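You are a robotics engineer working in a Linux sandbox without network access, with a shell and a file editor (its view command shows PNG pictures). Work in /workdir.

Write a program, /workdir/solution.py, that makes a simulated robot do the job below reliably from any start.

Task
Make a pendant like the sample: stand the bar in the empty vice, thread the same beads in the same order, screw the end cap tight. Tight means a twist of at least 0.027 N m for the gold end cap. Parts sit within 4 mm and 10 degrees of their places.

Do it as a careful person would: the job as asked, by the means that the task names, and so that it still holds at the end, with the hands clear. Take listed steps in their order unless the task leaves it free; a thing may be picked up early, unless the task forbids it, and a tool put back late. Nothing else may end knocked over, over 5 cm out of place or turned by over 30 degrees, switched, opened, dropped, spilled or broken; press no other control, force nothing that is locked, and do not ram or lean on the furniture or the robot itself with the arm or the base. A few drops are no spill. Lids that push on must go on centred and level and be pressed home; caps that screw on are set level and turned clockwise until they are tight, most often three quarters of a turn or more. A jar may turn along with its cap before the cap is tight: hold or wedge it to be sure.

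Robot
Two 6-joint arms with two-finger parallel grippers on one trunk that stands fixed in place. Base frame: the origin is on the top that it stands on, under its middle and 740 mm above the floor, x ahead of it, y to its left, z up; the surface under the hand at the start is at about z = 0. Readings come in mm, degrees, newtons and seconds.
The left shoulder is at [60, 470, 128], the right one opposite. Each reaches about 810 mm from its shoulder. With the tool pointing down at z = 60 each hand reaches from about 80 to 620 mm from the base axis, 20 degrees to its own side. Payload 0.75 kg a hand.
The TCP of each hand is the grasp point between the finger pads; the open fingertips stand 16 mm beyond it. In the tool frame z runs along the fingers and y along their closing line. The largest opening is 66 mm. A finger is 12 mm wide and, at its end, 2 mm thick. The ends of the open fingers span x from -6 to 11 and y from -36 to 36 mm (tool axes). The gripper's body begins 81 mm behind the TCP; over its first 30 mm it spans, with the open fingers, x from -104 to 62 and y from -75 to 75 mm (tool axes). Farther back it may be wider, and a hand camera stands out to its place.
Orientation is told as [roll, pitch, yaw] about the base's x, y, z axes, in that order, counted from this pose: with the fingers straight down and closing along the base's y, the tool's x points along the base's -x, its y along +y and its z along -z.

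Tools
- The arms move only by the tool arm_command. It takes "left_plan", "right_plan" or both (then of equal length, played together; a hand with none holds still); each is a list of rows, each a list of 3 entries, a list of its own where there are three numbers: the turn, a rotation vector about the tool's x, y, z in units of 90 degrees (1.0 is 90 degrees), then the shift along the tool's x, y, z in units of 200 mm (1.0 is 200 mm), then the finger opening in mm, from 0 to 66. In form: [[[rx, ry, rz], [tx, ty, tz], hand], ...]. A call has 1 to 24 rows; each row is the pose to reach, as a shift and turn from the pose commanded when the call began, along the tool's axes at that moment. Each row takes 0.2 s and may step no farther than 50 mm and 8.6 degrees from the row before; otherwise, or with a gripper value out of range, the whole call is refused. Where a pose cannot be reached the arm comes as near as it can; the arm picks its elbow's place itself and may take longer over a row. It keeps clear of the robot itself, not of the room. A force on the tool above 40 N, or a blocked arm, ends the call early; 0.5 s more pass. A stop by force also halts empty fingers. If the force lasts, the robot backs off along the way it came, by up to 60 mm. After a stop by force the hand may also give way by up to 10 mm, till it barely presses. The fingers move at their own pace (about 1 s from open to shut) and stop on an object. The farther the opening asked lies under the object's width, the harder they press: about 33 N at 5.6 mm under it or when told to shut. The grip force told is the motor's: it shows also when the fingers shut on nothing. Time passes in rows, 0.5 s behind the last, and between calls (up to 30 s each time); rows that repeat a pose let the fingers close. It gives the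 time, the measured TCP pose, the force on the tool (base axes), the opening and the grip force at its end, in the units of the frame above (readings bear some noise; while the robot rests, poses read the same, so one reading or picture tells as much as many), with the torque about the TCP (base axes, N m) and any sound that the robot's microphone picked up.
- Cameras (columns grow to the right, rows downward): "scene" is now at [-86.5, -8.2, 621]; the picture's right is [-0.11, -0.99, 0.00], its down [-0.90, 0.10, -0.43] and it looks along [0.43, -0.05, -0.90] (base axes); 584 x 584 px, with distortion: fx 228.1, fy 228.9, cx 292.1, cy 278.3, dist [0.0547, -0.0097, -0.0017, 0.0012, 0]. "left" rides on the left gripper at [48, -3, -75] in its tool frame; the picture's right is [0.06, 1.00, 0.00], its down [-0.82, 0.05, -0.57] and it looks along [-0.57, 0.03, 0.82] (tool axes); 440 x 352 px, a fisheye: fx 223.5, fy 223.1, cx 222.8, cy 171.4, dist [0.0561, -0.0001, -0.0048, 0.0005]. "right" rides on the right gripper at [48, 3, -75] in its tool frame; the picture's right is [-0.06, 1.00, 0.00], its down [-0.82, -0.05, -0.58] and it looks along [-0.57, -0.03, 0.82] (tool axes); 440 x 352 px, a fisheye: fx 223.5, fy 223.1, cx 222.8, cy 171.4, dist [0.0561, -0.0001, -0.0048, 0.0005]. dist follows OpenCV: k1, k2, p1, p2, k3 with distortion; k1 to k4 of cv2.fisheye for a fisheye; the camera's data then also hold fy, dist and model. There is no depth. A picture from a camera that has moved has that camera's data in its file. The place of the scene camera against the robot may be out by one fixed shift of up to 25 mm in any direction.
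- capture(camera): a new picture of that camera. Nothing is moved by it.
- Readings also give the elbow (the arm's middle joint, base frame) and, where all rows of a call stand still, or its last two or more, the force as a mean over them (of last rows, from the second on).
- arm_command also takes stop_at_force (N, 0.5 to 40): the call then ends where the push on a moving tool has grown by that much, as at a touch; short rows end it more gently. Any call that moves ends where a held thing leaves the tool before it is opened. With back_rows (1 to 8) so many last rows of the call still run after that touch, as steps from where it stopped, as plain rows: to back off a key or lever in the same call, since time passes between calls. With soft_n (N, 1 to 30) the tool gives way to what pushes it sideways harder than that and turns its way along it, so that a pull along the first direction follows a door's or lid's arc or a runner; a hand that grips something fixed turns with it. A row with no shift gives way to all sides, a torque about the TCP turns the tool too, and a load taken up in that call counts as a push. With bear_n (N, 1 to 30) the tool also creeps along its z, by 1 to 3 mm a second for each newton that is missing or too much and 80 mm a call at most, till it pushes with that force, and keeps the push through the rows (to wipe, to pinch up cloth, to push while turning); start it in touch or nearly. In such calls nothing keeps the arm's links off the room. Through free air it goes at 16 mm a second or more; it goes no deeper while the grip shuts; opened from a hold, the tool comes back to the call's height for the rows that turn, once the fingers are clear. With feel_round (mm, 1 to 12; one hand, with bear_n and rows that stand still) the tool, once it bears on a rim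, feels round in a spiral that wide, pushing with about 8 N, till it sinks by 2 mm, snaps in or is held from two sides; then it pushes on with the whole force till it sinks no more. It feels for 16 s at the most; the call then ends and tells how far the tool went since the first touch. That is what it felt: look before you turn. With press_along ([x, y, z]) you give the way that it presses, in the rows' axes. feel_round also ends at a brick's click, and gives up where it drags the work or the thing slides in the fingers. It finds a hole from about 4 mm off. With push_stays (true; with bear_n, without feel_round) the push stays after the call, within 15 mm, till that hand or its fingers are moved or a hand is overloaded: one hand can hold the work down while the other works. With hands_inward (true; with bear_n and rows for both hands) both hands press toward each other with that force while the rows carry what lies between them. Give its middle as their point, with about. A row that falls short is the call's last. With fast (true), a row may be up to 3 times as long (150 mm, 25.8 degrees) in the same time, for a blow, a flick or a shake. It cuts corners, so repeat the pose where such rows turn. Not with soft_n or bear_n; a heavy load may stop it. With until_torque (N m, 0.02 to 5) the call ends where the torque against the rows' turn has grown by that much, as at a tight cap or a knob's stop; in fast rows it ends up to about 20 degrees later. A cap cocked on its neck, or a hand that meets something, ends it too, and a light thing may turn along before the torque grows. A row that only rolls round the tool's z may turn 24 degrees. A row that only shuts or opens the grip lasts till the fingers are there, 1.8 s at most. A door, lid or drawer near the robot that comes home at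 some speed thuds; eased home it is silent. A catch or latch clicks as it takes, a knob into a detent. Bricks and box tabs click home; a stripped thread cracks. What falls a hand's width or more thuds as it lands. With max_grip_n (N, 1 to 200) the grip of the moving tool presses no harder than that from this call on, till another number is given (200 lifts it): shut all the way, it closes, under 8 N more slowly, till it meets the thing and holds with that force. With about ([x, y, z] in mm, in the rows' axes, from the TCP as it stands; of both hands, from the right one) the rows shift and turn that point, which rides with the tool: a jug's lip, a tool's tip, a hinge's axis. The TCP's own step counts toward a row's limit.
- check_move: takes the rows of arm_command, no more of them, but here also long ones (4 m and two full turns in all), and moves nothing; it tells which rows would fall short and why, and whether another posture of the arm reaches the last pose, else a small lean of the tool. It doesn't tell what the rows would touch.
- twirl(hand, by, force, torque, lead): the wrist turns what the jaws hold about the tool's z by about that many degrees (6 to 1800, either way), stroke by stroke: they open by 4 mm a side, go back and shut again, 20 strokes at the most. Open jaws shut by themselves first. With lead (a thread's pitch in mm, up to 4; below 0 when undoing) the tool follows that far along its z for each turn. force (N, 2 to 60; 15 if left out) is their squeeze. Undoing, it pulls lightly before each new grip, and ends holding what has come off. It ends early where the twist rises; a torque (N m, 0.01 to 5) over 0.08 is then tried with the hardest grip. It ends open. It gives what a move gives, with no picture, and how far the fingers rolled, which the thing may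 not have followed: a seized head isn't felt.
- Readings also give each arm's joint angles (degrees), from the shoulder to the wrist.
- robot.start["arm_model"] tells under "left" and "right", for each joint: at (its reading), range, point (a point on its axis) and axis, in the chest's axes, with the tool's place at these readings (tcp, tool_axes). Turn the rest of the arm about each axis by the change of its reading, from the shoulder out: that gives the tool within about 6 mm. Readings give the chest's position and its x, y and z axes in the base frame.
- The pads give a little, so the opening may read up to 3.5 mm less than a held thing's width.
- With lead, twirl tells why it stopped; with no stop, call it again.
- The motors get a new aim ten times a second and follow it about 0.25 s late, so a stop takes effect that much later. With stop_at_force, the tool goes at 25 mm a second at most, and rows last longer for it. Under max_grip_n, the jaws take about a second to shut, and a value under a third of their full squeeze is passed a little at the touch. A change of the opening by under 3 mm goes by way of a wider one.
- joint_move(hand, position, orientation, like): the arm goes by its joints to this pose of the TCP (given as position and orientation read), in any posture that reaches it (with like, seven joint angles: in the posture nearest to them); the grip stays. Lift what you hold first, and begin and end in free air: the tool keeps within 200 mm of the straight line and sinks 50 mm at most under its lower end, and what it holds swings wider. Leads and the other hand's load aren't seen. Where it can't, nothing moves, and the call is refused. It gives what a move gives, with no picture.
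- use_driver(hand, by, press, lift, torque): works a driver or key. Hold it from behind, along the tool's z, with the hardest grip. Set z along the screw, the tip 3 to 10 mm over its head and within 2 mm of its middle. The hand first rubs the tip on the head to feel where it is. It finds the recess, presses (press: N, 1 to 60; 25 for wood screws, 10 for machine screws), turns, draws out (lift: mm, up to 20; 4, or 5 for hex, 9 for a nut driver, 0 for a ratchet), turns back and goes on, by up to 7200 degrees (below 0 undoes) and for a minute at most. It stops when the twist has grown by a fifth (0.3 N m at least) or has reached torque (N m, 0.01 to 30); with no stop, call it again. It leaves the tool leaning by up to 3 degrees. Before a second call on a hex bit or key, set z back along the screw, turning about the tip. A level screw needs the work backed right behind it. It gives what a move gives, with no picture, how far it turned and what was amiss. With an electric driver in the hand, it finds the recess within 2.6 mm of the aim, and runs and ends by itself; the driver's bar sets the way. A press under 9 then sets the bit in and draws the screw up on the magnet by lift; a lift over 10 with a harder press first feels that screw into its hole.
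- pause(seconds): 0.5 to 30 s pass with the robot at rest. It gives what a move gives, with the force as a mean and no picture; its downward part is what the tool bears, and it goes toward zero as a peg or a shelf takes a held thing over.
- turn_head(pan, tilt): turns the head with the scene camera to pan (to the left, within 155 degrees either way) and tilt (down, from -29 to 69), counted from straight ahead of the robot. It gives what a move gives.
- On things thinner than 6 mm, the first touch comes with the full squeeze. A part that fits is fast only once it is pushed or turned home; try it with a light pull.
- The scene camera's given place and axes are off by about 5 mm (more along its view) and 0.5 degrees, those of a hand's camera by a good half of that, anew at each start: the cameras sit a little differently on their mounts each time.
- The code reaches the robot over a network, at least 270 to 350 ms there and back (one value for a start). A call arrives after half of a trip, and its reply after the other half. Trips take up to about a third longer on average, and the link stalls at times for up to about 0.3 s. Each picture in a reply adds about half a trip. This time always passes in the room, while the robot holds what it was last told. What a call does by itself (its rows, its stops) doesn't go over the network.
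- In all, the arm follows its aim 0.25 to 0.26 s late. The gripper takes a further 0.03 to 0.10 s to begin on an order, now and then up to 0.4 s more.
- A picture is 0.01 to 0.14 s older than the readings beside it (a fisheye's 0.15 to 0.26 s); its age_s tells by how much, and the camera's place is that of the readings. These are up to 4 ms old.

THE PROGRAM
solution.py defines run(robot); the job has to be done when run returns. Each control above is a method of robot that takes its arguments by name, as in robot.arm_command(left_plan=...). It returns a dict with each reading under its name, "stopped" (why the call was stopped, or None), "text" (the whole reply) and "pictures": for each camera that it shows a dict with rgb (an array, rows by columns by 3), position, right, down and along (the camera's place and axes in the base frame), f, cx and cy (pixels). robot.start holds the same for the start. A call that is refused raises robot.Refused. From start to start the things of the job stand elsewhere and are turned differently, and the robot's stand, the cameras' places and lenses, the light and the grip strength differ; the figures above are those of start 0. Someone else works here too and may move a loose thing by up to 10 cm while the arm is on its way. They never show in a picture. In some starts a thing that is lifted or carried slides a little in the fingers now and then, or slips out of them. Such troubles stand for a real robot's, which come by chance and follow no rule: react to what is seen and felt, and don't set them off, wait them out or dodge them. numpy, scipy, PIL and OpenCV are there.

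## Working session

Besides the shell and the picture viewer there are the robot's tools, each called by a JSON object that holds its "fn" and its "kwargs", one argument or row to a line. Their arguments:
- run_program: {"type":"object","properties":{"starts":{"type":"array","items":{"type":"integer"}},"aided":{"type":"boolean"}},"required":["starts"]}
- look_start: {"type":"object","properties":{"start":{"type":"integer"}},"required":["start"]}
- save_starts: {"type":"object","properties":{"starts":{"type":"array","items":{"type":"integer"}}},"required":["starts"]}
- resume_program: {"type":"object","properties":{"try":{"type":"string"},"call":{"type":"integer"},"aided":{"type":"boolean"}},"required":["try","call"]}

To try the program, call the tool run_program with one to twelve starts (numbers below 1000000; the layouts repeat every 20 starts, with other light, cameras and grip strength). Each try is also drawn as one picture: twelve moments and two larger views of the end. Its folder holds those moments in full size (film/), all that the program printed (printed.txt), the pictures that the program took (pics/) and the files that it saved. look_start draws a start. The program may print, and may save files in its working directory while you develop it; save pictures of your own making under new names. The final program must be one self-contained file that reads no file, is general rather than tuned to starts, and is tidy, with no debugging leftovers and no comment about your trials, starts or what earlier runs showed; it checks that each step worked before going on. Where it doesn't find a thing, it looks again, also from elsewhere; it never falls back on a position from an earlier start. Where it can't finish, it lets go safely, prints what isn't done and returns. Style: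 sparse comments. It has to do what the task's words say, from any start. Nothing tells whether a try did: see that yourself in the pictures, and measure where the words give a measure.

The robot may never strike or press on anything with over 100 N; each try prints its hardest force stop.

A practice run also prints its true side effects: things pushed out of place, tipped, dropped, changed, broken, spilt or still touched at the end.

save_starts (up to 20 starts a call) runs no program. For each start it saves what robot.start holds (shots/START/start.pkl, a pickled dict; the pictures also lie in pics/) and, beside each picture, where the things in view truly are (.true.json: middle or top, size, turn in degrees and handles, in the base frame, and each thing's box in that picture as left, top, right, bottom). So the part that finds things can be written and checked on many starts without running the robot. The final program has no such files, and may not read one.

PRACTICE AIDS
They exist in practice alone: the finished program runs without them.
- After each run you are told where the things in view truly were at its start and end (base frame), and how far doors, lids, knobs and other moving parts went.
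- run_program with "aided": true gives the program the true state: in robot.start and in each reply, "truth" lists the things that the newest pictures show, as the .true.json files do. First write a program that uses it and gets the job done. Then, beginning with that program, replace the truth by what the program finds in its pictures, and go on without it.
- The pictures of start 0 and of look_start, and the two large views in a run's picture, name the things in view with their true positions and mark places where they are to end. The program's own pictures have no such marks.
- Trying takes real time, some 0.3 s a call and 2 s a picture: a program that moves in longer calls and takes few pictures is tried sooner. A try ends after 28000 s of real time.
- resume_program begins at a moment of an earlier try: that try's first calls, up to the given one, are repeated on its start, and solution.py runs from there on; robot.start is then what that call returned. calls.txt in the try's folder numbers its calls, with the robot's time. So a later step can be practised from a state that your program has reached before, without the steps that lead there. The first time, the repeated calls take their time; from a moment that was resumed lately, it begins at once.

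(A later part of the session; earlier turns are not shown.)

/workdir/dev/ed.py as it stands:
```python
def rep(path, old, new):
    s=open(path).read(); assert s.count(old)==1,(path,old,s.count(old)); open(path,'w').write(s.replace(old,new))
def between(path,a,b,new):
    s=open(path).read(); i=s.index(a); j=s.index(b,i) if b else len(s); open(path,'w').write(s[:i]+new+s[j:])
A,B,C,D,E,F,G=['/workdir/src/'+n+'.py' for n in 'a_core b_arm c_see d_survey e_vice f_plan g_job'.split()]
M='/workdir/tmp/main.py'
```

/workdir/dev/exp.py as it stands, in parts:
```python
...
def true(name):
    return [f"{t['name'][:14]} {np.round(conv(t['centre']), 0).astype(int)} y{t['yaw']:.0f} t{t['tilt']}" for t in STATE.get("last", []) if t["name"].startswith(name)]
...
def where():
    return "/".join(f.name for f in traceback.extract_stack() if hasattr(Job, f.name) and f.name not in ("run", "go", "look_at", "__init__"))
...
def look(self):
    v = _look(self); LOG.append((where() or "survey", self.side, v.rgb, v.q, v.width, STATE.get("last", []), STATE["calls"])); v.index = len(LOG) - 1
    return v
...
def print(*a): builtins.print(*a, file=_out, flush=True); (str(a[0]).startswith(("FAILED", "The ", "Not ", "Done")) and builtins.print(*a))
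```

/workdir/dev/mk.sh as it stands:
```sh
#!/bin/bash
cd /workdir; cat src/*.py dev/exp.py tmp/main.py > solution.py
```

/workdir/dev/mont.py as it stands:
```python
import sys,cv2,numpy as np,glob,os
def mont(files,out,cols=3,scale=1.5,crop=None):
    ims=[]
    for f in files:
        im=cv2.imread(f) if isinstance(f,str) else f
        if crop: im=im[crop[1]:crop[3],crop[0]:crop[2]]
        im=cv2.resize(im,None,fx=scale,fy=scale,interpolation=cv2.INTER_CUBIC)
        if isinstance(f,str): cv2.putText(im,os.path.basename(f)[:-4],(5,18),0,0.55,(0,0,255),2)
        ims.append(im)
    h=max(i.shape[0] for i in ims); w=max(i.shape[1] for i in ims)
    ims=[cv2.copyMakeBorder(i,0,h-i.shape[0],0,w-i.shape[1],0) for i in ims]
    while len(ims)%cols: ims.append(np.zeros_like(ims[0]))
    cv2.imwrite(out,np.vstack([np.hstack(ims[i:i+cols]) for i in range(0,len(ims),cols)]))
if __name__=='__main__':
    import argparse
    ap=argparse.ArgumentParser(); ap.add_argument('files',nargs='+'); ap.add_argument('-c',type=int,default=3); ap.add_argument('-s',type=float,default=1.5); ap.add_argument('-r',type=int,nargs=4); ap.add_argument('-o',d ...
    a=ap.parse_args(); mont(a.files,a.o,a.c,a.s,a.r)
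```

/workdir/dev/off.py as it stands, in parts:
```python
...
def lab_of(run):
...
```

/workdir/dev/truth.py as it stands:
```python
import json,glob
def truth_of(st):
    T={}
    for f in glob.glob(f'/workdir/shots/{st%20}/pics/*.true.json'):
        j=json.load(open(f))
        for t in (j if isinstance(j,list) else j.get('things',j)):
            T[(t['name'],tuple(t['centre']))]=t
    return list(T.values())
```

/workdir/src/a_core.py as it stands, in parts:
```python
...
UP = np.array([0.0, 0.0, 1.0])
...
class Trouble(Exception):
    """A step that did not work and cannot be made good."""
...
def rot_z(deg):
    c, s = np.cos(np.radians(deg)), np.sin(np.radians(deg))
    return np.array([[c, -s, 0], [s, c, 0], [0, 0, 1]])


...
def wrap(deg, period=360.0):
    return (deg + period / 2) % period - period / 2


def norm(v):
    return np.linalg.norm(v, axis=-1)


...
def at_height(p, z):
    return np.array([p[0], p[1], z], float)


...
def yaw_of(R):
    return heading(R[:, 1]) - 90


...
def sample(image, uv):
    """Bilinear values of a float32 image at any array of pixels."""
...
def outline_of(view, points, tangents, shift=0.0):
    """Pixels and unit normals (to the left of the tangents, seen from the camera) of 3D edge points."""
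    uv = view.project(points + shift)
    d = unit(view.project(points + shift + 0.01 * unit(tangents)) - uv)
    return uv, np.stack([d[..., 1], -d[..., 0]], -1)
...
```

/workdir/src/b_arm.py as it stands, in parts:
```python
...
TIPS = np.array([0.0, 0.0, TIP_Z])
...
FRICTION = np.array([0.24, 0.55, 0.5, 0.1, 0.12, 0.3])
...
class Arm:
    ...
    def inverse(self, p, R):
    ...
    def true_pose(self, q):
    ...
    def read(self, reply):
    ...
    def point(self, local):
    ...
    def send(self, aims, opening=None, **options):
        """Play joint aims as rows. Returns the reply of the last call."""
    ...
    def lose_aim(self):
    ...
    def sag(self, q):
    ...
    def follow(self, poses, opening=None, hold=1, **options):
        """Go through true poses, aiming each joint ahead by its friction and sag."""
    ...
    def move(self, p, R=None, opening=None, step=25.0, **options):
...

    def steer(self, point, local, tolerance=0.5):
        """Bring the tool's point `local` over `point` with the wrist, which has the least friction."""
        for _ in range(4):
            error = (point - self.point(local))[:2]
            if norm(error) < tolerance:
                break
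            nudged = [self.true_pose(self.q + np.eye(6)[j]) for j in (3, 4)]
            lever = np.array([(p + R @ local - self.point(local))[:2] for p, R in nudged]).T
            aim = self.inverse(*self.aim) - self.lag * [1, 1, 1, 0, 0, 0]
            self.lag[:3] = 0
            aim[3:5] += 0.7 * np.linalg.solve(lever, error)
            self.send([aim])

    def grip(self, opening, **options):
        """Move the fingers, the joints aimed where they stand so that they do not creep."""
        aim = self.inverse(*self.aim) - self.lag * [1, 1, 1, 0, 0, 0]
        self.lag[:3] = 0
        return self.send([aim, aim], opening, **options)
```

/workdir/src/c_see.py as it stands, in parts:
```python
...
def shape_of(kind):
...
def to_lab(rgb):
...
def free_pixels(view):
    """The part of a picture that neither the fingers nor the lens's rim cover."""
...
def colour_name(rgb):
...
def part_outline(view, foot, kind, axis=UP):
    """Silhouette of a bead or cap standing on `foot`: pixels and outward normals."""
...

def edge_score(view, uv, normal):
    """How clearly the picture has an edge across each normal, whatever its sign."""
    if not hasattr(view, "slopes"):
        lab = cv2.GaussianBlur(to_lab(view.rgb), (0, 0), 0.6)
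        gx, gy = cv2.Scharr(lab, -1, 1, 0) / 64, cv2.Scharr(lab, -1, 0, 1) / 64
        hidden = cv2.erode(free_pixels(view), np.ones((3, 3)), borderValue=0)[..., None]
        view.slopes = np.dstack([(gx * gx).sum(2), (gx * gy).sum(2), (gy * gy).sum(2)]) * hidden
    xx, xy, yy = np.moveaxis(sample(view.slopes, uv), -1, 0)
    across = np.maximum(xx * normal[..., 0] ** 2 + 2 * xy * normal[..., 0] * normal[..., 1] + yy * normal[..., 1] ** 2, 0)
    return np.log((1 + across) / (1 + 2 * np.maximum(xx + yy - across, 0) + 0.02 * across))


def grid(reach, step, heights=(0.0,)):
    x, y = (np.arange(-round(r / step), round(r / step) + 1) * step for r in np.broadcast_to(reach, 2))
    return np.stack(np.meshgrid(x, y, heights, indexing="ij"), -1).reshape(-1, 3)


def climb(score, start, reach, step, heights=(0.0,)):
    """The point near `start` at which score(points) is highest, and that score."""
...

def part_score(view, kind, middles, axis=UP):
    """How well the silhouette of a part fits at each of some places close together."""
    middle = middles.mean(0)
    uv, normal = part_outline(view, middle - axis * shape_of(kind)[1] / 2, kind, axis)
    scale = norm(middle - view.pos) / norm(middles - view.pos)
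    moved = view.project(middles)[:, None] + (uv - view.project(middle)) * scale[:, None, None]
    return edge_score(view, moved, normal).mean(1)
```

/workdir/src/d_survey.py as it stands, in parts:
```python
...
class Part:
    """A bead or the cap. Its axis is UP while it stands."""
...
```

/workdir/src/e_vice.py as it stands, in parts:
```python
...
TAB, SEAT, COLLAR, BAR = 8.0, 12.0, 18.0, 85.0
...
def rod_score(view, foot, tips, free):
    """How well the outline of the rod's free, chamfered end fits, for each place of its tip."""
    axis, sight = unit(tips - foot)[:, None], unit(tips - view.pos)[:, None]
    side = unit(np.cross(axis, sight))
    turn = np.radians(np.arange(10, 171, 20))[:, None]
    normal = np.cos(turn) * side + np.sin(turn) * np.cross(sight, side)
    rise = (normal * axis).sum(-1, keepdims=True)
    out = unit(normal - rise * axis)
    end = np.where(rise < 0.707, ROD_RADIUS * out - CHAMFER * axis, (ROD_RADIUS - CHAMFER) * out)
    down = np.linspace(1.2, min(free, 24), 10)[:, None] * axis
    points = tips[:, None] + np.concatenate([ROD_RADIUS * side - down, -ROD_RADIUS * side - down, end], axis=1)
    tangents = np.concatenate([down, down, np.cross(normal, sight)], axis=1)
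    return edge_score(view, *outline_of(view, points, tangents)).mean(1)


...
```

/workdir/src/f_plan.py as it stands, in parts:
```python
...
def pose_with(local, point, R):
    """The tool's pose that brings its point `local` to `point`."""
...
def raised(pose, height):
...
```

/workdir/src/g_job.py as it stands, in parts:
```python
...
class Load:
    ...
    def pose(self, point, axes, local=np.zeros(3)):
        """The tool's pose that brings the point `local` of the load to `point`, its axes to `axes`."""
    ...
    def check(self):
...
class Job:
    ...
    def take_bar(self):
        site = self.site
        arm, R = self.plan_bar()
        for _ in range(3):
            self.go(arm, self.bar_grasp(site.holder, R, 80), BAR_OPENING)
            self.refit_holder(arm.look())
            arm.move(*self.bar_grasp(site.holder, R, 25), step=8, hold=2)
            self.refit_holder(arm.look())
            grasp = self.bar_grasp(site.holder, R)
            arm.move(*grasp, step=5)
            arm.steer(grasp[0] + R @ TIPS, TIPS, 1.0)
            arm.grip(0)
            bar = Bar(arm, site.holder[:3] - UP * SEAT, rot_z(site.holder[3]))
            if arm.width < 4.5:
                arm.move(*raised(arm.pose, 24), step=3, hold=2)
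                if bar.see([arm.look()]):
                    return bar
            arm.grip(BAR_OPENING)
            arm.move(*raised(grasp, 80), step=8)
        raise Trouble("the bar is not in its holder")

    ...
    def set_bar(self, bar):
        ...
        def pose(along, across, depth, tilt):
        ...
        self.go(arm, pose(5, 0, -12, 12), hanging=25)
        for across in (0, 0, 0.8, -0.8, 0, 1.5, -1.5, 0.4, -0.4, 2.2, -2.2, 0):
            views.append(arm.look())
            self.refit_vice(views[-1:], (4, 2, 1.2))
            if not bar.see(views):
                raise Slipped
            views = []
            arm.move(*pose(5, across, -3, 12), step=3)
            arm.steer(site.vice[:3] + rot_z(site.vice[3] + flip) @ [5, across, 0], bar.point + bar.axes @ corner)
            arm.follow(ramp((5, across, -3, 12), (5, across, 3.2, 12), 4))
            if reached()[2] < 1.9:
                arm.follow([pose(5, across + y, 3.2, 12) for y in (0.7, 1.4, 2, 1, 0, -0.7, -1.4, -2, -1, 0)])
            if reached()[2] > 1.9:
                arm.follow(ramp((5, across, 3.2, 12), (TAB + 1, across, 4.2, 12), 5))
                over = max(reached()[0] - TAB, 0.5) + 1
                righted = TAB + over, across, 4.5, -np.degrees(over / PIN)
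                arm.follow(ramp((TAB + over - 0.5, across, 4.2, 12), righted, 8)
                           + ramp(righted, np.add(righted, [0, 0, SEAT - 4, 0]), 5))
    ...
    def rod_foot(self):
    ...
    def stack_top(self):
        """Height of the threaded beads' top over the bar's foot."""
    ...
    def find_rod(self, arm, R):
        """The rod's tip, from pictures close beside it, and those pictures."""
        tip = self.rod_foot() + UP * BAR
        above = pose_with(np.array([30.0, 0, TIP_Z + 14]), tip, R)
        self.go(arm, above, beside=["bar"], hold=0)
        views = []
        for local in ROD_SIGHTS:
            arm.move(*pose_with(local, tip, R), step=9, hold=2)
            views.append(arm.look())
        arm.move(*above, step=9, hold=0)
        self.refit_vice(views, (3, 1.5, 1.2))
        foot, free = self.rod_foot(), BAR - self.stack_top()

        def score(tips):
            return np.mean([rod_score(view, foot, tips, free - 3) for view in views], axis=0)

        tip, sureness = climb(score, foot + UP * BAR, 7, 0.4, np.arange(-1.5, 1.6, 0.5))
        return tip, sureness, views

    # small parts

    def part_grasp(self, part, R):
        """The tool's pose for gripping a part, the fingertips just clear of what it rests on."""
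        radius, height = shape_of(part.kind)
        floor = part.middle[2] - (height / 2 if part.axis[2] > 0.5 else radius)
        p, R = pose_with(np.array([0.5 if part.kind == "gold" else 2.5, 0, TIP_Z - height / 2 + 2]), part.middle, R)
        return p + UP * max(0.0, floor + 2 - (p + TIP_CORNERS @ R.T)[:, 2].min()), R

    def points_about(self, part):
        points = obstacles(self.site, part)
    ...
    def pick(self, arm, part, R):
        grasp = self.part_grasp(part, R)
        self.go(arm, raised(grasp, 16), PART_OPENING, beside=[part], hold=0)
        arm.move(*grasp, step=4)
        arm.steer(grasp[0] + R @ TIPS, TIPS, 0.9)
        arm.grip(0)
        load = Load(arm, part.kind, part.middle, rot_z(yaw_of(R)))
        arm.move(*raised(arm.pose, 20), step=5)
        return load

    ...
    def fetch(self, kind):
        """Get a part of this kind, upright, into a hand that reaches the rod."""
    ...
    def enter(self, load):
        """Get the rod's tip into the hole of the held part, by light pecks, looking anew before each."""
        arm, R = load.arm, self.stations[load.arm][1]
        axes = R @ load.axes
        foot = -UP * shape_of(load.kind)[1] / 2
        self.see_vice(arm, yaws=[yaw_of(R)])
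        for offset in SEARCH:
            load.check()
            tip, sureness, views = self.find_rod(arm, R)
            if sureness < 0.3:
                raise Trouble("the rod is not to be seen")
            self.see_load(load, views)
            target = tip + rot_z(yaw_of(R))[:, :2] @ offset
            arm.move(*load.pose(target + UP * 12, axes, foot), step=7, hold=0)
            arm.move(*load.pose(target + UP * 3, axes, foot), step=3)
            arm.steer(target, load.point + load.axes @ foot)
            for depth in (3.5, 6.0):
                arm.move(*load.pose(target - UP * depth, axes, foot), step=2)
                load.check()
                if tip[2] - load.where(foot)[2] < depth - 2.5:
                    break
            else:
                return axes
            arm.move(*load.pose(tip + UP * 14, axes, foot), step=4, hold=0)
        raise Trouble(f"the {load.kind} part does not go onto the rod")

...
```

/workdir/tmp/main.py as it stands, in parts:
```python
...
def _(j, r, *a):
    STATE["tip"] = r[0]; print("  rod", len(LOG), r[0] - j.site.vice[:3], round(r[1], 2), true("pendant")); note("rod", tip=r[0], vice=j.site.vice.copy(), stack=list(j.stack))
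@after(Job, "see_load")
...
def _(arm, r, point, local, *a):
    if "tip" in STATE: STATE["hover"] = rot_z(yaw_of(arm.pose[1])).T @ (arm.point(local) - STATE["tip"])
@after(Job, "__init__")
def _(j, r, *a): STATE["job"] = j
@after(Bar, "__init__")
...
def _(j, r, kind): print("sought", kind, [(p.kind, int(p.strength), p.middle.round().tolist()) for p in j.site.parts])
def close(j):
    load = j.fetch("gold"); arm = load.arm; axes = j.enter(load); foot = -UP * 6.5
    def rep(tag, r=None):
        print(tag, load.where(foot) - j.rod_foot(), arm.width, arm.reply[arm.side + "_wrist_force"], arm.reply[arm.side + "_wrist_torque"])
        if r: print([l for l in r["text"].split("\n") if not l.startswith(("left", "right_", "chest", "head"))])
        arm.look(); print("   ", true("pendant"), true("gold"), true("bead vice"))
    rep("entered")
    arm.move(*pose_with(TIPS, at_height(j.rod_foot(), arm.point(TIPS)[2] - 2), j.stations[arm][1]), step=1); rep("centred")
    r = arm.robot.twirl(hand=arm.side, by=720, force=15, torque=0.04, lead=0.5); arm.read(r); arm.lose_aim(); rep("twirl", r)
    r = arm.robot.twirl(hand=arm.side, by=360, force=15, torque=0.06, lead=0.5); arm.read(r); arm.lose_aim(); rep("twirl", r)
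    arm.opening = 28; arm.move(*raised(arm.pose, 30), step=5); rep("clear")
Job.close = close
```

View /workdir/tmp/m.png

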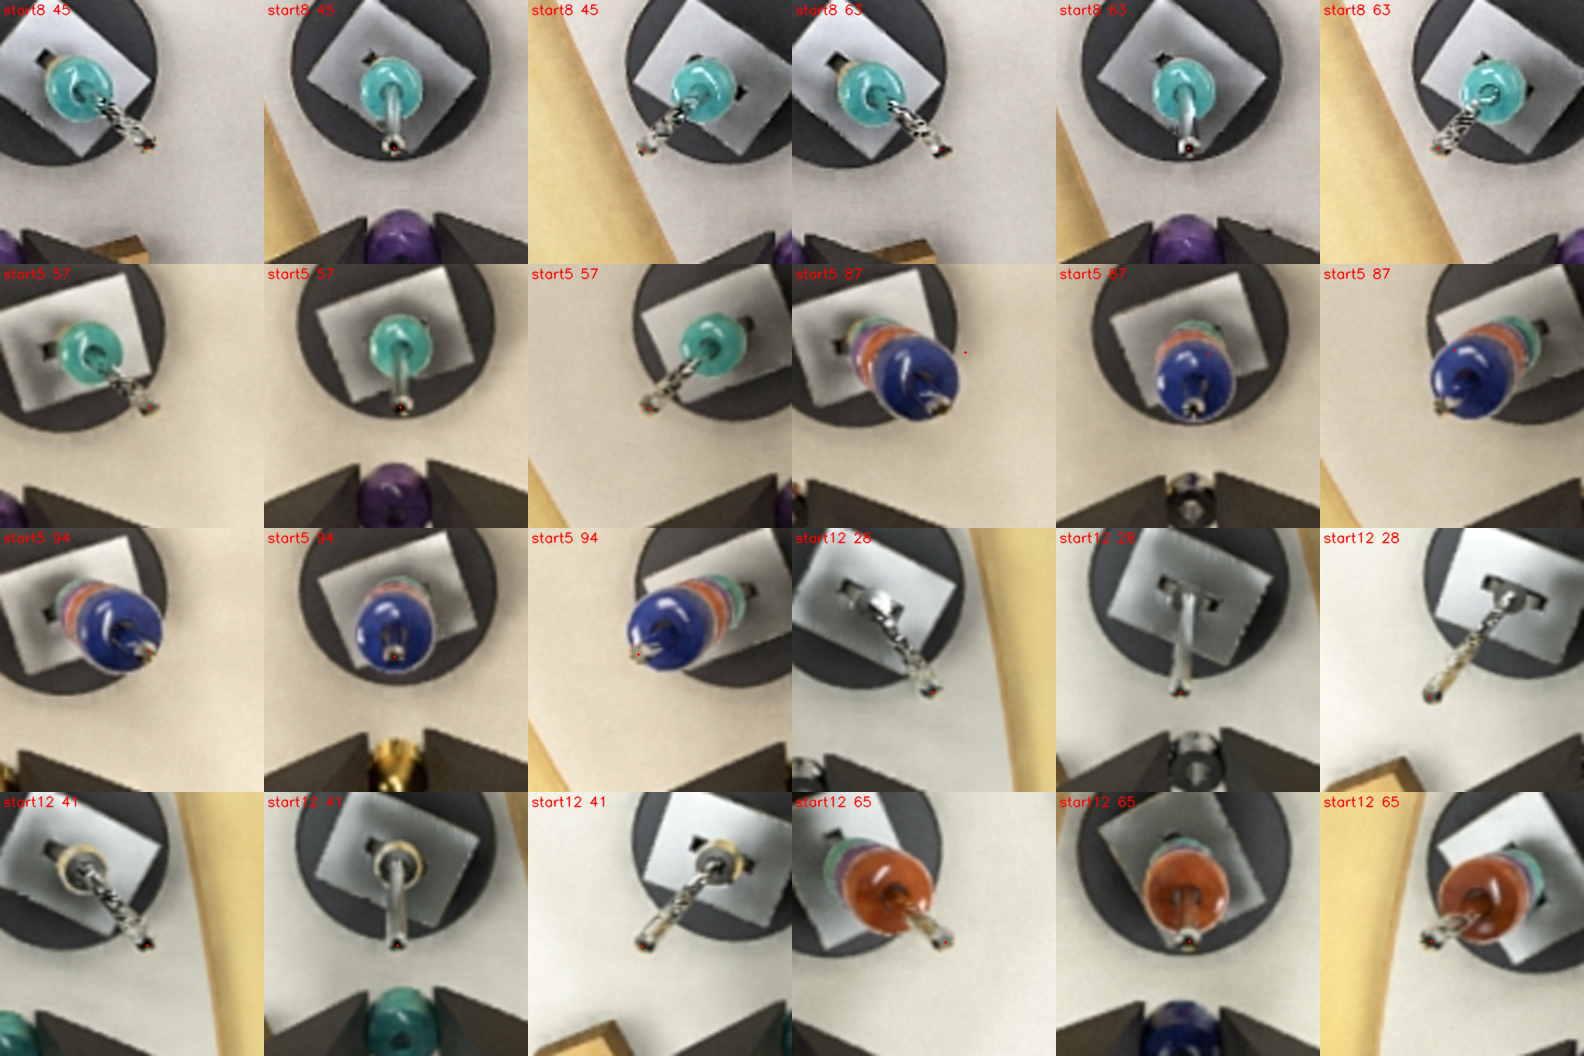

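```bash
cd /workdir && cat > tmp/t3.py <<'E'
exec(open('/workdir/dev/off.py').read())
for run in ('021_start8','021_start5','021_start12'):
    arms,views,conv=lab_of(run); N=pickle.load(open(f'runs/{run}/log.pkl','rb'))['notes']
    for n in N:
        if n['what']=='rod':
            V=views[n['pic']-3:n['pic']]; foot=n['vice'][:3]-UP*SEAT; st=n['stack']
            top=COLLAR+sum(shape_of(k)[1] for k in st); out=[]
            if st:
                h=top-shape_of(st[-1])[1]/2
                m,s=climb(lambda ms: np.mean([part_score(v,st[-1],ms) for v in V],0),foot+UP*h,5,.5,(-1,0,1))
                out+=['bead',st[-1][:4],m-foot-UP*h,round(s,2),((m-foot)*BAR/h)[:2]]
            sc=lambda tips: np.mean([rod_score(v,foot,tips,BAR-top-3) for v in V],0)
            t,s=climb(sc,foot+UP*BAR,6,.4)
            G=foot+UP*BAR+grid(6,.4); S=sc(G); second=S[norm(G-t)>1.5].max()
            print(run[4:],n['pic'],V[0].arm.side[0],'old',n['tip']-foot-UP*BAR,'new',(t-foot)[:2],round(s,2),round(second,2),*out)
E
python3 tmp/t3.py
```

```text
start8 28 l old [ 3.1  2.1 -1.5] new [3.3 2.1] 0.74 0.17
start8 35 l old [2.8 1.6 0. ] new [2.8 1.6] 0.76 0.21 bead silv [ 0.75 -0.5   0.  ] 1.04 [ 2.9  -1.93]
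start8 42 r old [ 0.3 -0.7 -0.5] new [ 0.5 -0.5] 0.7 -0.08 bead teal [0.38 0.25 1.  ] 1.55 [1.01 0.67]
start8 45 r old [ 0.4 -0.3  0. ] new [ 0.4 -0.3] 0.35 -0.06 bead teal [0.25 0.25 1.  ] 1.51 [0.67 0.67]
start8 48 r old [ 0.4 -0.4  0.5] new [ 0.5 -0.3] 1.0 0.04 bead teal [0.25 0.5  1.  ] 1.52 [0.67 1.35]
start8 51 r old [ 0.5  0.  -1. ] new [ 0.3 -0.3] 0.69 -0.12 bead teal [0.38 0.5  1.  ] 1.57 [1.01 1.35]
start8 54 r old [ 0.6 -0.1  0. ] new [ 0.6 -0.1] 0.39 -0.14 bead teal [0.38 0.62 1.  ] 1.6 [1.01 1.69]
start8 57 r old [ 0.  -0.3  0. ] new [ 0.  -0.3] 0.62 -0.11 bead teal [0.25 0.62 1.  ] 1.68 [0.67 1.69]
start8 60 r old [ 0.5 -0.1  1. ] new [0.6 0.1] 0.72 0.02 bead teal [0.25 0.62 1.  ] 1.49 [0.67 1.69]
start8 63 r old [ 0.4  0.1 -0.5] new [0.5 0.3] 0.23 -0.14 bead teal [0.12 0.75 1.  ] 1.6 [0.34 2.02]
start5 28 r old [-0.4 -0.2 -1. ] new [-0.4 -0.3] 0.96 0.16
start5 31 r old [-0.3  0.1 -1. ] new [-0.3  0. ] 0.63 0.15
start5 38 l old [ 0.3 -4.   0. ] new [ 0.3 -4. ] 1.14 0.31 bead silv [ 0.   -1.88 -1.  ] 0.93 [ 0.   -7.24]
start5 45 r old [-1.   0.1 -0.5] new [-1.  0.] 0.91 -0.07 bead teal [-1.25  0.12  1.  ] 1.56 [-3.37  0.34]
start5 48 r old [-0.9  0.   0. ] new [-0.9  0. ] 0.58 -0.09 bead teal [-1.38  0.12  1.  ] 1.62 [-3.71  0.34]
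start5 51 r old [-0.9 -0.3 -1. ] new [-1.  -0.2] 0.56 -0.09 bead teal [-1.25 -0.25  1.  ] 1.71 [-3.37 -0.67]
start5 54 r old [-1.2 -0.3  0. ] new [-1.2 -0.3] 0.59 -0.1 bead teal [-1.38 -0.25  1.  ] 1.67 [-3.71 -0.67]
start5 57 r old [-0.6 -0.2 -1. ] new [-0.7 -0.4] 0.24 -0.1 bead teal [-1.   -0.25  1.  ] 1.65 [-2.7  -0.67]
start5 70 l old [ 0.1 -2.6  1. ] new [ 0.2 -2.7] 0.86 0.01 bead purp [ 0.75 -1.25  1.  ] 1.66 [ 1.5 -2.5]
start5 77 l old [0.1 0.2 0.5] new [0.  0.2] 0.52 0.03 bead oran [-0.12 -0.5   1.  ] 1.96 [-0.2  -0.79]
start5 80 l old [ 0.  -0.6 -0.5] new [-0.1 -0.5] 0.93 0.22 bead oran [ 0.   -0.75  1.  ] 1.87 [ 0.   -1.19]
start5 87 r old [-5.5 -7.1 -1.5] new [ 5.3 -3.4] 0.33 0.19 bead blue [-1.12 -0.5   1.  ] 2.26 [-1.48 -0.66]
start5 94 r old [-0.7 -3.2  0. ] new [-0.7 -3.2] 0.81 0.45 bead silv [-0.62 -4.38 -1.  ] 1.37 [-0.72 -5.03]
start5 97 r old [ 6.8 -5.2  1.5] new [-2.1 -6. ] 0.05 -0.02 bead silv [ 0.   -2.62  1.  ] 0.11 [ 0.   -3.02]
start12 28 r old [1.6 1.3 1. ] new [1.6 1.5] 0.92 0.18
start12 41 r old [0.1 0.  0.5] new [0.1 0. ] 1.29 0.11 bead silv [-0.62  0.62 -1.  ] 1.28 [-2.41  2.41]
start12 48 r old [ 0.  -0.1  0.5] new [0.1 0. ] 0.91 -0.03 bead teal [-0.5   0.38  1.  ] 1.71 [-1.35  1.01]
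start12 55 r old [-0.1 -0.1  0. ] new [-0.1 -0.1] 0.94 0.13 bead purp [-0.38  0.38  1.  ] 1.94 [-0.75  0.75]
start12 58 r old [-0.1  0.   1. ] new [-0.2  0.1] 0.78 0.02 bead purp [-0.25  0.38  1.  ] 1.86 [-0.5   0.75]
start12 65 l old [-0.2 -0.2 -0.5] new [-0.3 -0.3] 0.26 0.09 bead oran [-0.25  0.62  1.  ] 1.88 [-0.4   0.99]
```

```bash
cd /workdir && cat > tmp/t3.py <<'E'
exec(open('/workdir/dev/off.py').read())
old_edge=edge_score
def mk(a,b,c,k,w):
    def f(view,uv,normal):
        if not hasattr(view,'lab'): view.lab=cv2.GaussianBlur(to_lab(view.rgb),(0,0),.5)
        sight=np.sign(((uv-uv.mean(1,keepdims=True))*normal).sum(-1,keepdims=True)); normal=normal*sight
        i,o,oo=[sample(view.lab,uv+t*normal) for t in (-a,b,c)]
        return np.log((k+norm(i-o))/(k+w*norm(o-oo)))
    return f
def mk2(a,b,k):
    def f(view,uv,normal):
        if not hasattr(view,'en'):
            lab=cv2.GaussianBlur(to_lab(view.rgb),(0,0),.4); gx,gy=cv2.Scharr(lab,-1,1,0)/32,cv2.Scharr(lab,-1,0,1)/32
            view.en=np.sqrt((gx*gx+gy*gy).sum(2))
        sight=np.sign(((uv-uv.mean(1,keepdims=True))*normal).sum(-1,keepdims=True)); normal=normal*sight
        i,o=[sample(view.en,uv+t*normal) for t in (-a,b)]
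        return np.log((k+i)/(k+o))
    return f
variants={'edge':old_edge,'step':mk(1.3,1.3,3.3,4,1),'step2':mk(1.,1.,2.5,4,1.5),'en':mk2(0,2.2,2),'en2':mk2(0.3,1.8,3)}
res={k:[] for k in variants}
for run in ('021_start8','021_start5','021_start12'):
    arms,views,conv=lab_of(run); N=pickle.load(open(f'runs/{run}/log.pkl','rb'))['notes']
    for n in N:
        if n['what']=='rod':
            V=views[n['pic']-3:n['pic']]; foot=n['vice'][:3]-UP*SEAT; st=n['stack']
            top=COLLAR+sum(shape_of(k)[1] for k in st); out=[]
            if n['pic']==94: top-=8
            for name,f in variants.items():
                edge_score=f
                sc=lambda tips: np.mean([rod_score(v,foot,tips,BAR-top-3) for v in V],0)
                t,s=climb(sc,foot+UP*BAR,6,.4,(-1,-.5,0,.5,1))
                G=foot+UP*BAR+grid(6,.4); S=sc(G); second=S[norm(G-t)>1.8].max()
                e=t-foot-UP*BAR
                out.append(f"|{e[0]:4.1f} {e[1]:4.1f} {e[2]:4.1f} {s:4.2f} {second:5.2f}")
            print(run[9:].rjust(2),n['pic'],*out)
E
python3 tmp/t3.py
```

```text
 8 28 | 3.2  2.2 -1.0 0.76  0.17 | 3.3  2.2  1.0 1.25  0.61 | 3.3  2.2  1.0 0.86  0.38 | 3.2  2.3  1.0 0.99  0.46 | 3.1  2.3  1.0 0.79  0.41
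 8 35 | 2.8  1.6  0.0 0.76  0.21 | 2.8  1.5  1.0 1.19  0.64 | 2.8  1.4  1.0 0.76  0.35 | 2.8  1.5  1.0 0.90  0.41 | 2.9  1.5  1.0 0.73  0.38
 8 42 | 0.3 -0.7 -0.5 0.77 -0.08 | 0.5 -0.7 -0.5 1.22  0.47 | 0.4 -0.8  0.0 0.83  0.29 | 0.5 -0.8  0.0 0.90  0.31 | 0.5 -0.8  0.0 0.68  0.25
 8 45 | 0.4 -0.3  0.0 0.35 -0.06 | 0.4 -0.4 -0.5 1.06  0.47 | 0.4 -0.5  0.0 0.71  0.21 | 0.4 -0.5 -0.5 0.74  0.34 | 0.4 -0.5  0.0 0.64  0.25
 8 48 | 0.4 -0.4  0.5 0.97  0.04 | 0.5 -0.4  0.5 1.22  0.61 | 0.5 -0.4  0.5 0.83  0.32 | 0.5 -0.3  0.0 0.87  0.31 | 0.5 -0.4  0.0 0.68  0.25
 8 51 | 0.5  0.0 -1.0 0.68 -0.12 | 0.4  0.0 -1.0 1.06  0.42 | 0.4 -0.1  0.0 0.69  0.27 | 0.5  0.0 -0.5 0.78  0.22 | 0.6  0.0 -0.5 0.63  0.20
 8 54 | 0.6 -0.1  0.0 0.39 -0.14 | 0.4  0.0 -0.5 1.25  0.44 | 0.4  0.0  0.0 0.90  0.20 | 0.5  0.0 -0.5 0.89  0.31 | 0.5  0.0  0.0 0.75  0.25
 8 57 | 0.0 -0.3  0.0 0.62 -0.11 | 0.2 -0.1  0.5 1.18  0.44 | 0.1 -0.2  0.5 0.79  0.28 | 0.2 -0.1 -0.5 0.84  0.31 | 0.2 -0.1  0.0 0.71  0.20
 8 60 | 0.5 -0.1  1.0 0.71  0.02 | 0.3 -0.1  0.0 1.25  0.48 | 0.4  0.0  0.5 0.91  0.26 | 0.4  0.0 -0.5 0.97  0.34 | 0.4 -0.1  0.0 0.77  0.27
 8 63 | 0.4  0.1 -0.5 0.26 -0.14 | 0.2  0.0  0.5 0.95  0.41 | 0.2  0.0  0.5 0.61  0.19 | 0.3  0.0  0.0 0.75  0.27 | 0.2 -0.1  0.0 0.60  0.25
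 5 28 |-0.4 -0.2 -1.0 0.96  0.16 |-0.4 -0.1 -1.0 1.18  0.51 |-0.5 -0.3  0.0 0.78  0.38 |-0.4 -0.2 -1.0 0.88  0.30 |-0.4 -0.2 -1.0 0.65  0.26
 5 31 |-0.3  0.1 -1.0 0.70  0.15 |-0.2  0.0  0.0 1.08  0.53 |-0.3  0.0  0.0 0.69  0.31 |-0.2  0.1 -0.5 0.80  0.31 |-0.2  0.1  0.0 0.60  0.26
 5 38 | 0.3 -4.0  0.0 1.14  0.31 | 0.3 -3.7  1.0 1.31  0.55 | 0.3 -3.7  1.0 0.89  0.36 | 0.3 -3.7  0.5 1.01  0.33 | 0.3 -3.7  1.0 0.76  0.31
 5 45 |-1.0  0.1 -0.5 0.90 -0.07 |-0.9  0.0 -0.5 1.17  0.41 |-0.9  0.0  0.5 0.75  0.25 |-0.9  0.1  0.0 0.80  0.23 |-0.9  0.1  0.0 0.62  0.19
 5 48 |-0.9  0.0  0.0 0.58 -0.09 |-0.9  0.0  0.0 0.88  0.45 |-1.4 -0.4  1.0 0.52  0.24 |-1.2 -0.3  0.5 0.64  0.33 |-1.4 -0.4  0.5 0.49  0.30
 5 51 |-0.9 -0.3 -1.0 0.57 -0.09 |-0.9 -0.3 -0.5 1.05  0.43 |-1.0 -0.3  0.0 0.70  0.24 |-0.9 -0.4  0.0 0.80  0.25 |-0.9 -0.3  0.0 0.63  0.21
 5 54 |-1.2 -0.3  0.0 0.59 -0.10 |-1.0 -0.4  0.0 1.05  0.36 |-1.1 -0.4  0.0 0.67  0.20 |-1.1 -0.4  0.0 0.76  0.20 |-1.1 -0.4  0.5 0.57  0.19
 5 57 |-0.6 -0.2 -1.0 0.34 -0.10 |-0.8 -0.4 -0.5 0.84  0.44 |-0.8 -0.5 -0.5 0.50  0.24 |-0.8 -0.5 -0.5 0.61  0.27 |-0.8 -0.4  0.0 0.45  0.23
 5 70 | 0.1 -2.6  1.0 0.94  0.01 | 0.2 -2.4  1.0 1.10  0.42 | 0.1 -2.4  1.0 0.74  0.21 | 0.1 -2.4  1.0 0.77  0.23 | 0.1 -2.5  1.0 0.64  0.21
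 5 77 | 0.1  0.2  0.5 0.55  0.03 | 0.0  0.4  1.0 0.95  0.46 |-0.1  0.4  1.0 0.63  0.20 | 0.0  0.4  1.0 0.73  0.33 | 0.1  0.3  1.0 0.61  0.29
 5 80 | 0.0 -0.6 -0.5 0.94  0.22 |-0.1 -0.5  0.5 1.09  0.39 |-0.1 -0.5  0.5 0.75  0.23 |-0.1 -0.5  0.0 0.81  0.24 |-0.1 -0.5  0.5 0.64  0.20
 5 87 |-2.8 -2.7 -1.0 0.34  0.30 |-0.8 -0.3 -0.5 0.79  0.51 |-0.8 -0.3  0.0 0.42  0.23 |-0.8 -0.3 -0.5 0.56  0.30 |-0.6 -0.3 -0.5 0.45  0.28
 5 94 |-0.7 -3.1  0.5 0.45  0.38 |-0.6 -3.1  1.0 0.89  0.44 |-0.7 -3.1  1.0 0.54  0.23 |-0.6 -3.1  0.5 0.65  0.28 |-0.7 -3.1  1.0 0.53  0.23
 5 97 |-2.1 -6.0  0.0 0.05 -0.02 |-4.7 -3.3 -1.0 0.66  0.46 |-4.7 -3.2 -1.0 0.36  0.20 |-4.7 -3.3 -1.0 0.51  0.27 |-4.7 -3.2 -1.0 0.45  0.23
12 28 | 1.6  1.3  1.0 0.98  0.18 | 1.6  1.3  1.0 1.17  0.55 | 1.5  1.3  1.0 0.76  0.28 | 1.6  1.3  1.0 0.88  0.36 | 1.6  1.3  1.0 0.70  0.30
12 41 | 0.1  0.0  0.5 1.26  0.11 | 0.2 -0.1  0.5 1.26  0.47 | 0.1 -0.1  0.5 0.87  0.25 | 0.1  0.0  0.0 0.91  0.27 | 0.2 -0.1  0.5 0.69  0.22
12 48 | 0.0 -0.1  0.5 0.96 -0.03 |-0.1 -0.1  0.5 1.20  0.46 | 0.0 -0.2  0.5 0.80  0.23 | 0.0 -0.1  0.0 0.82  0.30 |-0.1 -0.1  0.5 0.65  0.23
12 55 |-0.1 -0.1  0.0 0.94  0.13 |-0.2 -0.2  0.5 1.19  0.45 |-0.3 -0.2  1.0 0.77  0.20 |-0.1  0.0  0.0 0.78  0.21 |-0.1 -0.1  0.5 0.60  0.18
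12 58 |-0.1  0.0  1.0 0.91  0.02 |-0.2 -0.1  1.0 1.16  0.46 |-0.1  0.1  1.0 0.76  0.17 |-0.2  0.0  1.0 0.76  0.30 |-0.1  0.1  1.0 0.62  0.21
12 65 |-0.2 -0.2 -0.5 0.28  0.09 |-0.3 -0.2  0.0 0.80  0.36 |-0.3 -0.1  0.0 0.53  0.14 |-0.3 -0.1 -0.5 0.58  0.22 |-0.3 -0.1  0.0 0.47  0.18
```

```bash
cd /workdir && python3 - <<'E'
exec(open('dev/ed.py').read())
between(C,'def edge_score','def grid','''def slopes(view, uv):
    """Products of the picture's gradients (xx, xy, yy) at some pixels; zero on the fingers."""
    if not hasattr(view, "slopes"):
        lab = cv2.GaussianBlur(to_lab(view.rgb), (0, 0), 0.5)
        gx, gy = cv2.Scharr(lab, -1, 1, 0) / 64, cv2.Scharr(lab, -1, 0, 1) / 64
        hidden = cv2.erode(free_pixels(view), np.ones((3, 3)), borderValue=0)[..., None]
        view.slopes = np.dstack([(gx * gx).sum(2), (gx * gy).sum(2), (gy * gy).sum(2)]) * hidden
    return np.moveaxis(sample(view.slopes, uv), -1, 0)


def edge_score(view, uv, normal):
    """How clearly the picture has an edge across each normal, whatever its sign."""
    xx, xy, yy = slopes(view, uv)
    across = np.maximum(xx * normal[..., 0] ** 2 + 2 * xy * normal[..., 0] * normal[..., 1] + yy * normal[..., 1] ** 2, 0)
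    return np.log((1 + across) / (1 + 2 * np.maximum(xx + yy - across, 0) + 0.02 * across))


def rim_score(view, uv, outward):
    """How much busier the picture is on an outline than just outside it; this suits glittering metal."""
    on, outside = (np.sqrt(slopes(view, at)[::2].sum(0)) for at in (uv, uv + 2.2 * outward))
    return np.log((1 + on) / (1 + outside))


''')
rep(E,'''    tangents = np.concatenate([down, down, np.cross(normal, sight)], axis=1)
    return edge_score(view, *outline_of(view, points, tangents)).mean(1)''','''    tangents = np.concatenate([down, -down, np.cross(normal, sight)], axis=1)
    uv, outward = outline_of(view, points, tangents)
    return (rim_score(view, uv, outward) + 0.2 * edge_score(view, uv, outward)).mean(1)''')
rep(C,'''def part_score(''','''def top_colour(views, part):
    """The name of the colour that most of a part's visible face has."""
    radius, height = shape_of(part.kind)
    colours = []
    for view in views:
        uv, _ = part_outline(view, part.middle - part.axis * height / 2, part.kind, part.axis)
        uv = uv.mean(0) + (uv - uv.mean(0)) * np.array([0.3, 0.5, 0.7])[:, None, None]
        seen = sample(free_pixels(view), uv) > 0.9
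        colours += list(sample(view.rgb.astype(np.float32), uv)[seen] / view.arm.white)
    return colour_name(np.median(colours, axis=0)) if colours else None


def part_score(''')
between(B,'    def steer','    def grip','''    def swung(self, local, z):
        """The joint readings at which the shoulder alone has brought the tool's point `local` to height z."""
        q, shoulder = self.q.copy(), np.eye(6)[1]
        for _ in range(3):
            here, there = (p[2] + R[2] @ local for p, R in map(self.true_pose, (q, q + shoulder)))
            q += shoulder * (z - here) / (there - here)
        return q

    def resting_aim(self):
        """The present aim without the lead that would let the big joints creep."""
        aim = self.inverse(*self.aim) - self.lag * [1, 1, 1, 0, 0, 0]
        self.lag[:3] = 0
        return aim

    def steer(self, point, local, tolerance=0.5):
        """Aim the tool's point `local` at `point` with the wrist, which has the least friction.

        A difference in height is left to the shoulder.
        """
        for _ in range(6):
            q = self.swung(local, point[2])
            here, *nudged = [(p + R @ local)[:2] for p, R in map(self.true_pose, q + np.eye(6)[[0, 3, 4]] * [[0], [1], [1]])]
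            if norm(point[:2] - here) < tolerance:
                break
            aim = self.resting_aim()
            aim[3:5] += 0.7 * np.linalg.solve((nudged - here).T, point[:2] - here)
            self.send([aim])

    def swing(self, local, z):
        """Raise or lower the tool's point `local` by the shoulder alone, the other joints held by their friction."""
        aim, q = self.resting_aim(), self.swung(local, z)
        self.lag[1] = np.sign(q[1] - self.q[1]) * FRICTION[1]
        turn = np.eye(6)[1] * ((q + self.lag - self.sag(q))[1] - aim[1])
        steps = int(np.ceil(abs(turn[1]) / 0.3))
        return self.send([aim + turn * min(1, k / steps) for k in range(1, steps + 2)])

''')
between(B,'    def grip',None,'''    def grip(self, opening, **options):
        return self.send([self.resting_aim()] * 2, opening, **options)
''')
rep(G,'arm.steer(grasp[0] + R @ TIPS, TIPS, 1.0)','arm.steer(at_height(grasp[0] + R @ TIPS, arm.point(TIPS)[2]), TIPS, 1.0)')
rep(G,'arm.steer(grasp[0] + R @ TIPS, TIPS, 0.9)','arm.steer(at_height(grasp[0] + R @ TIPS, arm.point(TIPS)[2]), TIPS, 0.9)')
rep(G,'''            arm.steer(site.vice[:3] + rot_z(site.vice[3] + flip) @ [5, across, 0], bar.point + bar.axes @ corner)
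''','''            target = site.vice[:3] + rot_z(site.vice[3] + flip) @ [5, across, 0]
            arm.steer(at_height(target, bar.where(corner)[2]), bar.point + bar.axes @ corner)
''')
between(G,'        foot, free = self.rod_foot(), BAR','    # small parts','''        foot, free = self.rod_foot(), BAR - self.stack_top()
        expected, spread = foot + UP * BAR, 4.0
        if self.stack:
            kind = self.stack[-1]
            height = self.stack_top() - shape_of(kind)[1] / 2
            middle, fit = climb(lambda middles: np.mean([part_score(view, kind, middles) for view in views], 0),
                                foot + UP * height, 7 * height / BAR, 0.5)
            self.debug = fit, top_colour(views, Part(kind, middle))
            expected, spread = foot + (middle - foot) * BAR / height, BAR / height

        def score(tips):
            return (np.mean([rod_score(view, foot, tips, free - 3) for view in views], axis=0)
                    - 0.1 * norm((tips - expected) / [spread, spread, 1.5]) ** 2)

        tip, sureness = climb(score, expected, 1.7 * spread + 0.4, 0.4, np.arange(-1.5, 1.6, 0.5))
        return tip, sureness, views

''')
between(G,'            arm.move(*load.pose(target + UP * 12','        raise Trouble(f"the {load.kind} part does not go','''            arm.move(*load.pose(target + UP * 14, axes, foot), step=7, hold=0)
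            arm.move(*load.pose(target + UP * 6, axes, foot), step=3)
            arm.steer(target, load.point + load.axes @ foot, 0.35)
            arm.swing(load.point + load.axes @ foot, tip[2] - 6)
            load.check()
            if tip[2] - load.where(foot)[2] > 2.4:
                return axes
            arm.swing(load.point + load.axes @ foot, tip[2] + 10)
''')
rep(G,'if sureness < 0.3:','if sureness < 0.25:')
rep(M,'round(r[1], 2), true("pendant"))','round(r[1], 2), getattr(j, "debug", ""), true("pendant")[0][-12:] if true("pendant") else "")')
rep(M,'''    if "tip" in STATE: STATE["hover"] = rot_z(yaw_of(arm.pose[1])).T @ (arm.point(local) - STATE["tip"])''','''    if "tip" in STATE:
        p, R = arm.true_pose(arm.swung(local, point[2])); e = p + R @ local; e[2] = arm.point(local)[2]
        STATE["hover"] = rot_z(yaw_of(arm.pose[1])).T @ (e - STATE["tip"])''')
between(M,'def close(j):',None,'''def close(j):
    load = j.fetch("gold"); arm = load.arm; axes = j.enter(load); foot = -UP * 6.5
    def rep(tag, r=None):
        v = arm.look()
        T = {t["name"][:4]: t for t in STATE["last"] if t["name"].startswith(("pendant", "gold", "bead vice"))}
        print(tag, load.where(foot) - j.rod_foot(), round(yaw_of(arm.pose[1])), arm.width, arm.reply[arm.side + "_wrist_force"], arm.reply[arm.side + "_wrist_torque"][2],
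              [(k, t["centre"][2], t["yaw"], t["tilt"]) for k, t in T.items()])
        if r: print([l for l in r["text"].split("\\n") if not l.startswith(("left", "right_", "chest", "head"))])
    rep("entered")
    here = load.where(); arm.move(*load.pose(at_height(j.rod_foot(), here[2] - 0.5), axes), step=1); rep("centred")
    if j.site.vice[0] < 180:
        for by, tq in ((180, .04), (180, .04), (360, .04), (720, .04), (720, .04), (360, .07)):
            r = arm.robot.twirl(hand=arm.side, by=by, force=10, torque=tq, lead=1.0); arm.read(r); arm.lose_aim(); rep("twirl", r)
    else:
        mid = load.where(); R0 = j.stations[arm][1]
        def at(turn, dz=0): return pose_with(load.point, mid - UP * dz, rot_z(-turn) @ R0)
        for stroke in range(5):
            arm.grip(20); rep("open")
            arm.follow([at(t) for t in np.linspace(wrap(yaw_of(R0) - yaw_of(arm.pose[1])), -100, 30)]); arm.steer(at_height(mid, load.where()[2]), load.point); arm.grip(0); rep("shut")
            for a in range(-100, 100, 50):
                arm.follow([at(t, 1) for t in np.linspace(a, a + 50, 9)[1:]]); rep("roll")
            mid[2] = load.where()[2]
    arm.grip(28); arm.move(*raised(arm.pose, 30), step=5); rep("clear")
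Job.close = close
Job.read_sample = lambda j: ["teal", "purple"] if j.site.vice[0] > 200 else ["silver", "teal", "purple", "orange", "blue", "silver"]
''')
E
python3 tmp/t1.py | cut -c1-60 | head -8; python3 tmp/t3.py 2>&1 | cut -c1-32 | head -5; dev/mk.sh
```

```text
019_start5 19 0.6 [-6.9  0.7 35. ] 28.0 -21.8 [2] 0.4
019_start5 20 0.58 [ 8.6 -0.3 36.5] 28.0 10.5 [2] 0.2
019_start5 21 2.22 [ 3.9  0.4 37. ] 28.0 0.8 [1] 0.2
019_start5 22 2.23 [ 3.9  0.4 37. ] 28.0 0.8 [9] 0.2
019_start5 23 2.25 [ 9.5  0.4 40.5] 32.1 10.8 [24] 0.2
019_start5 24 2.59 [10.7  0.4 39.5] 31.3 13.3 [26] 0.2
019_start5 25 2.37 [11.   0.4 35. ] 27.1 16.1 [26] 0.2
019_start5 26 2.47 [10.4  0.4 38.5] 30.3 13.2 [26] 0.2
 8 28 | 3.1  2.3 -0.5 0.85  0.52
 8 35 | 2.8  1.5  0.0 0.73  0.41
 8 42 | 0.5 -0.7 -0.5 0.67  0.29
 8 45 | 0.6 -0.3 -0.5 0.40  0.23
 8 48 | 0.5 -0.4  0.0 0.75  0.26
```

```bash
cd /workdir && cat > tmp/t4.py <<'E'
exec(open('/workdir/dev/off.py').read())
arms,views,conv=lab_of('021_start8'); N=[n for n in pickle.load(open(f'runs/021_start8/log.pkl','rb'))['notes'] if n['what']=='rod']
n=N[3]
def rim_score(view,uv,o): print(np.sign(((uv-uv.mean(1,keepdims=True))*o).sum(-1))); return 0
rod_score(views[n['pic']-1],n['vice'][:3]-UP*12,n['tip'][None],20)
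E
python3 tmp/t4.py
```

```text
[[ 1.  1.  1.  1.  1.  1.  1.  1.  1.  1.  1.  1.  1.  1.  1.  1.  1.  1.  1.  1. -1. -1. -1. -1. -1. -1. -1. -1. -1.]]
```

```bash
cd /workdir && sed -i 's/np.cross(normal, sight)\], axis=1)/np.cross(sight, normal)], axis=1)/' src/e_vice.py && python3 tmp/t1.py | cut -c1-60; python3 tmp/t3.py 2>&1 | cut -c1-32 | sed -n '2p;4p;10p;21p;22p;23p;24p;30p'; dev/mk.sh
```

```text
019_start5 19 0.63 [-6.9  0.7 35. ] 28.0 -21.8 [2] 0.4
019_start5 20 0.6 [ 8.6 -0.3 36.5] 28.0 10.5 [2] 0.2
019_start5 21 2.53 [ 3.8  0.4 36.5] 27.5 0.6 [1] 0.2
019_start5 22 2.66 [ 3.7  0.5 36.5] 27.5 0.4 [9] 0.2
019_start5 23 2.64 [11.4  0.6 35. ] 27.2 16.9 [24] 0.2
019_start5 24 2.8 [12.   0.5 34.5] 26.9 18.4 [26] 0.2
019_start5 25 2.57 [11.1  0.4 34.5] 26.6 16.6 [26] 0.2
019_start5 26 2.66 [11.4  0.5 35. ] 27.2 16.9 [26] 0.2
019_start5 27 2.83 [11.6  0.4 34.5] 26.8 17.6 [27] 0.2
019_start5 29 2.78 [12.8  0.5 34.5] 27.1 20.0 [28] 0.2
019_start8 23 2.29 [ 3.8  0.4 35.5] 26.5 0.6 [1] 0.2
019_start8 24 2.23 [ 2.5  0.3 44.5] 35.5 -1.6 [12] 0.2
019_start8 25 2.1 [ 4.3  0.4 36. ] 27.0 1.7 [1] 0.2
019_start8 26 2.42 [ 2.   0.3 40. ] 31.0 -2.8 [16] 0.2
019_start8 27 2.52 [ 2.7  0.4 34. ] 25.0 -1.8 [0] 0.2
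019_start8 28 2.8 [ 3.   0.5 34.5] 25.5 -1.1 [0] 0.2
019_start8 29 2.46 [ 2.7  0.4 34. ] 25.0 -1.8 [9] 0.2
 8 35 | 2.9  1.4  0.5 0.98  0.34
 8 45 | 0.4 -0.3 -0.5 0.73  0.23
 8 63 | 0.3  0.1  0.0 0.73  0.25
 5 80 |-0.1 -0.5  0.0 0.94  0.21
 5 87 |-0.8 -0.3 -0.5 0.57  0.26
 5 94 |-0.6 -3.0  0.5 0.70  0.25
 5 97 |-4.8 -3.3 -1.0 0.40  0.15
12 65 |-0.3 -0.2  0.0 0.59  0.13
```

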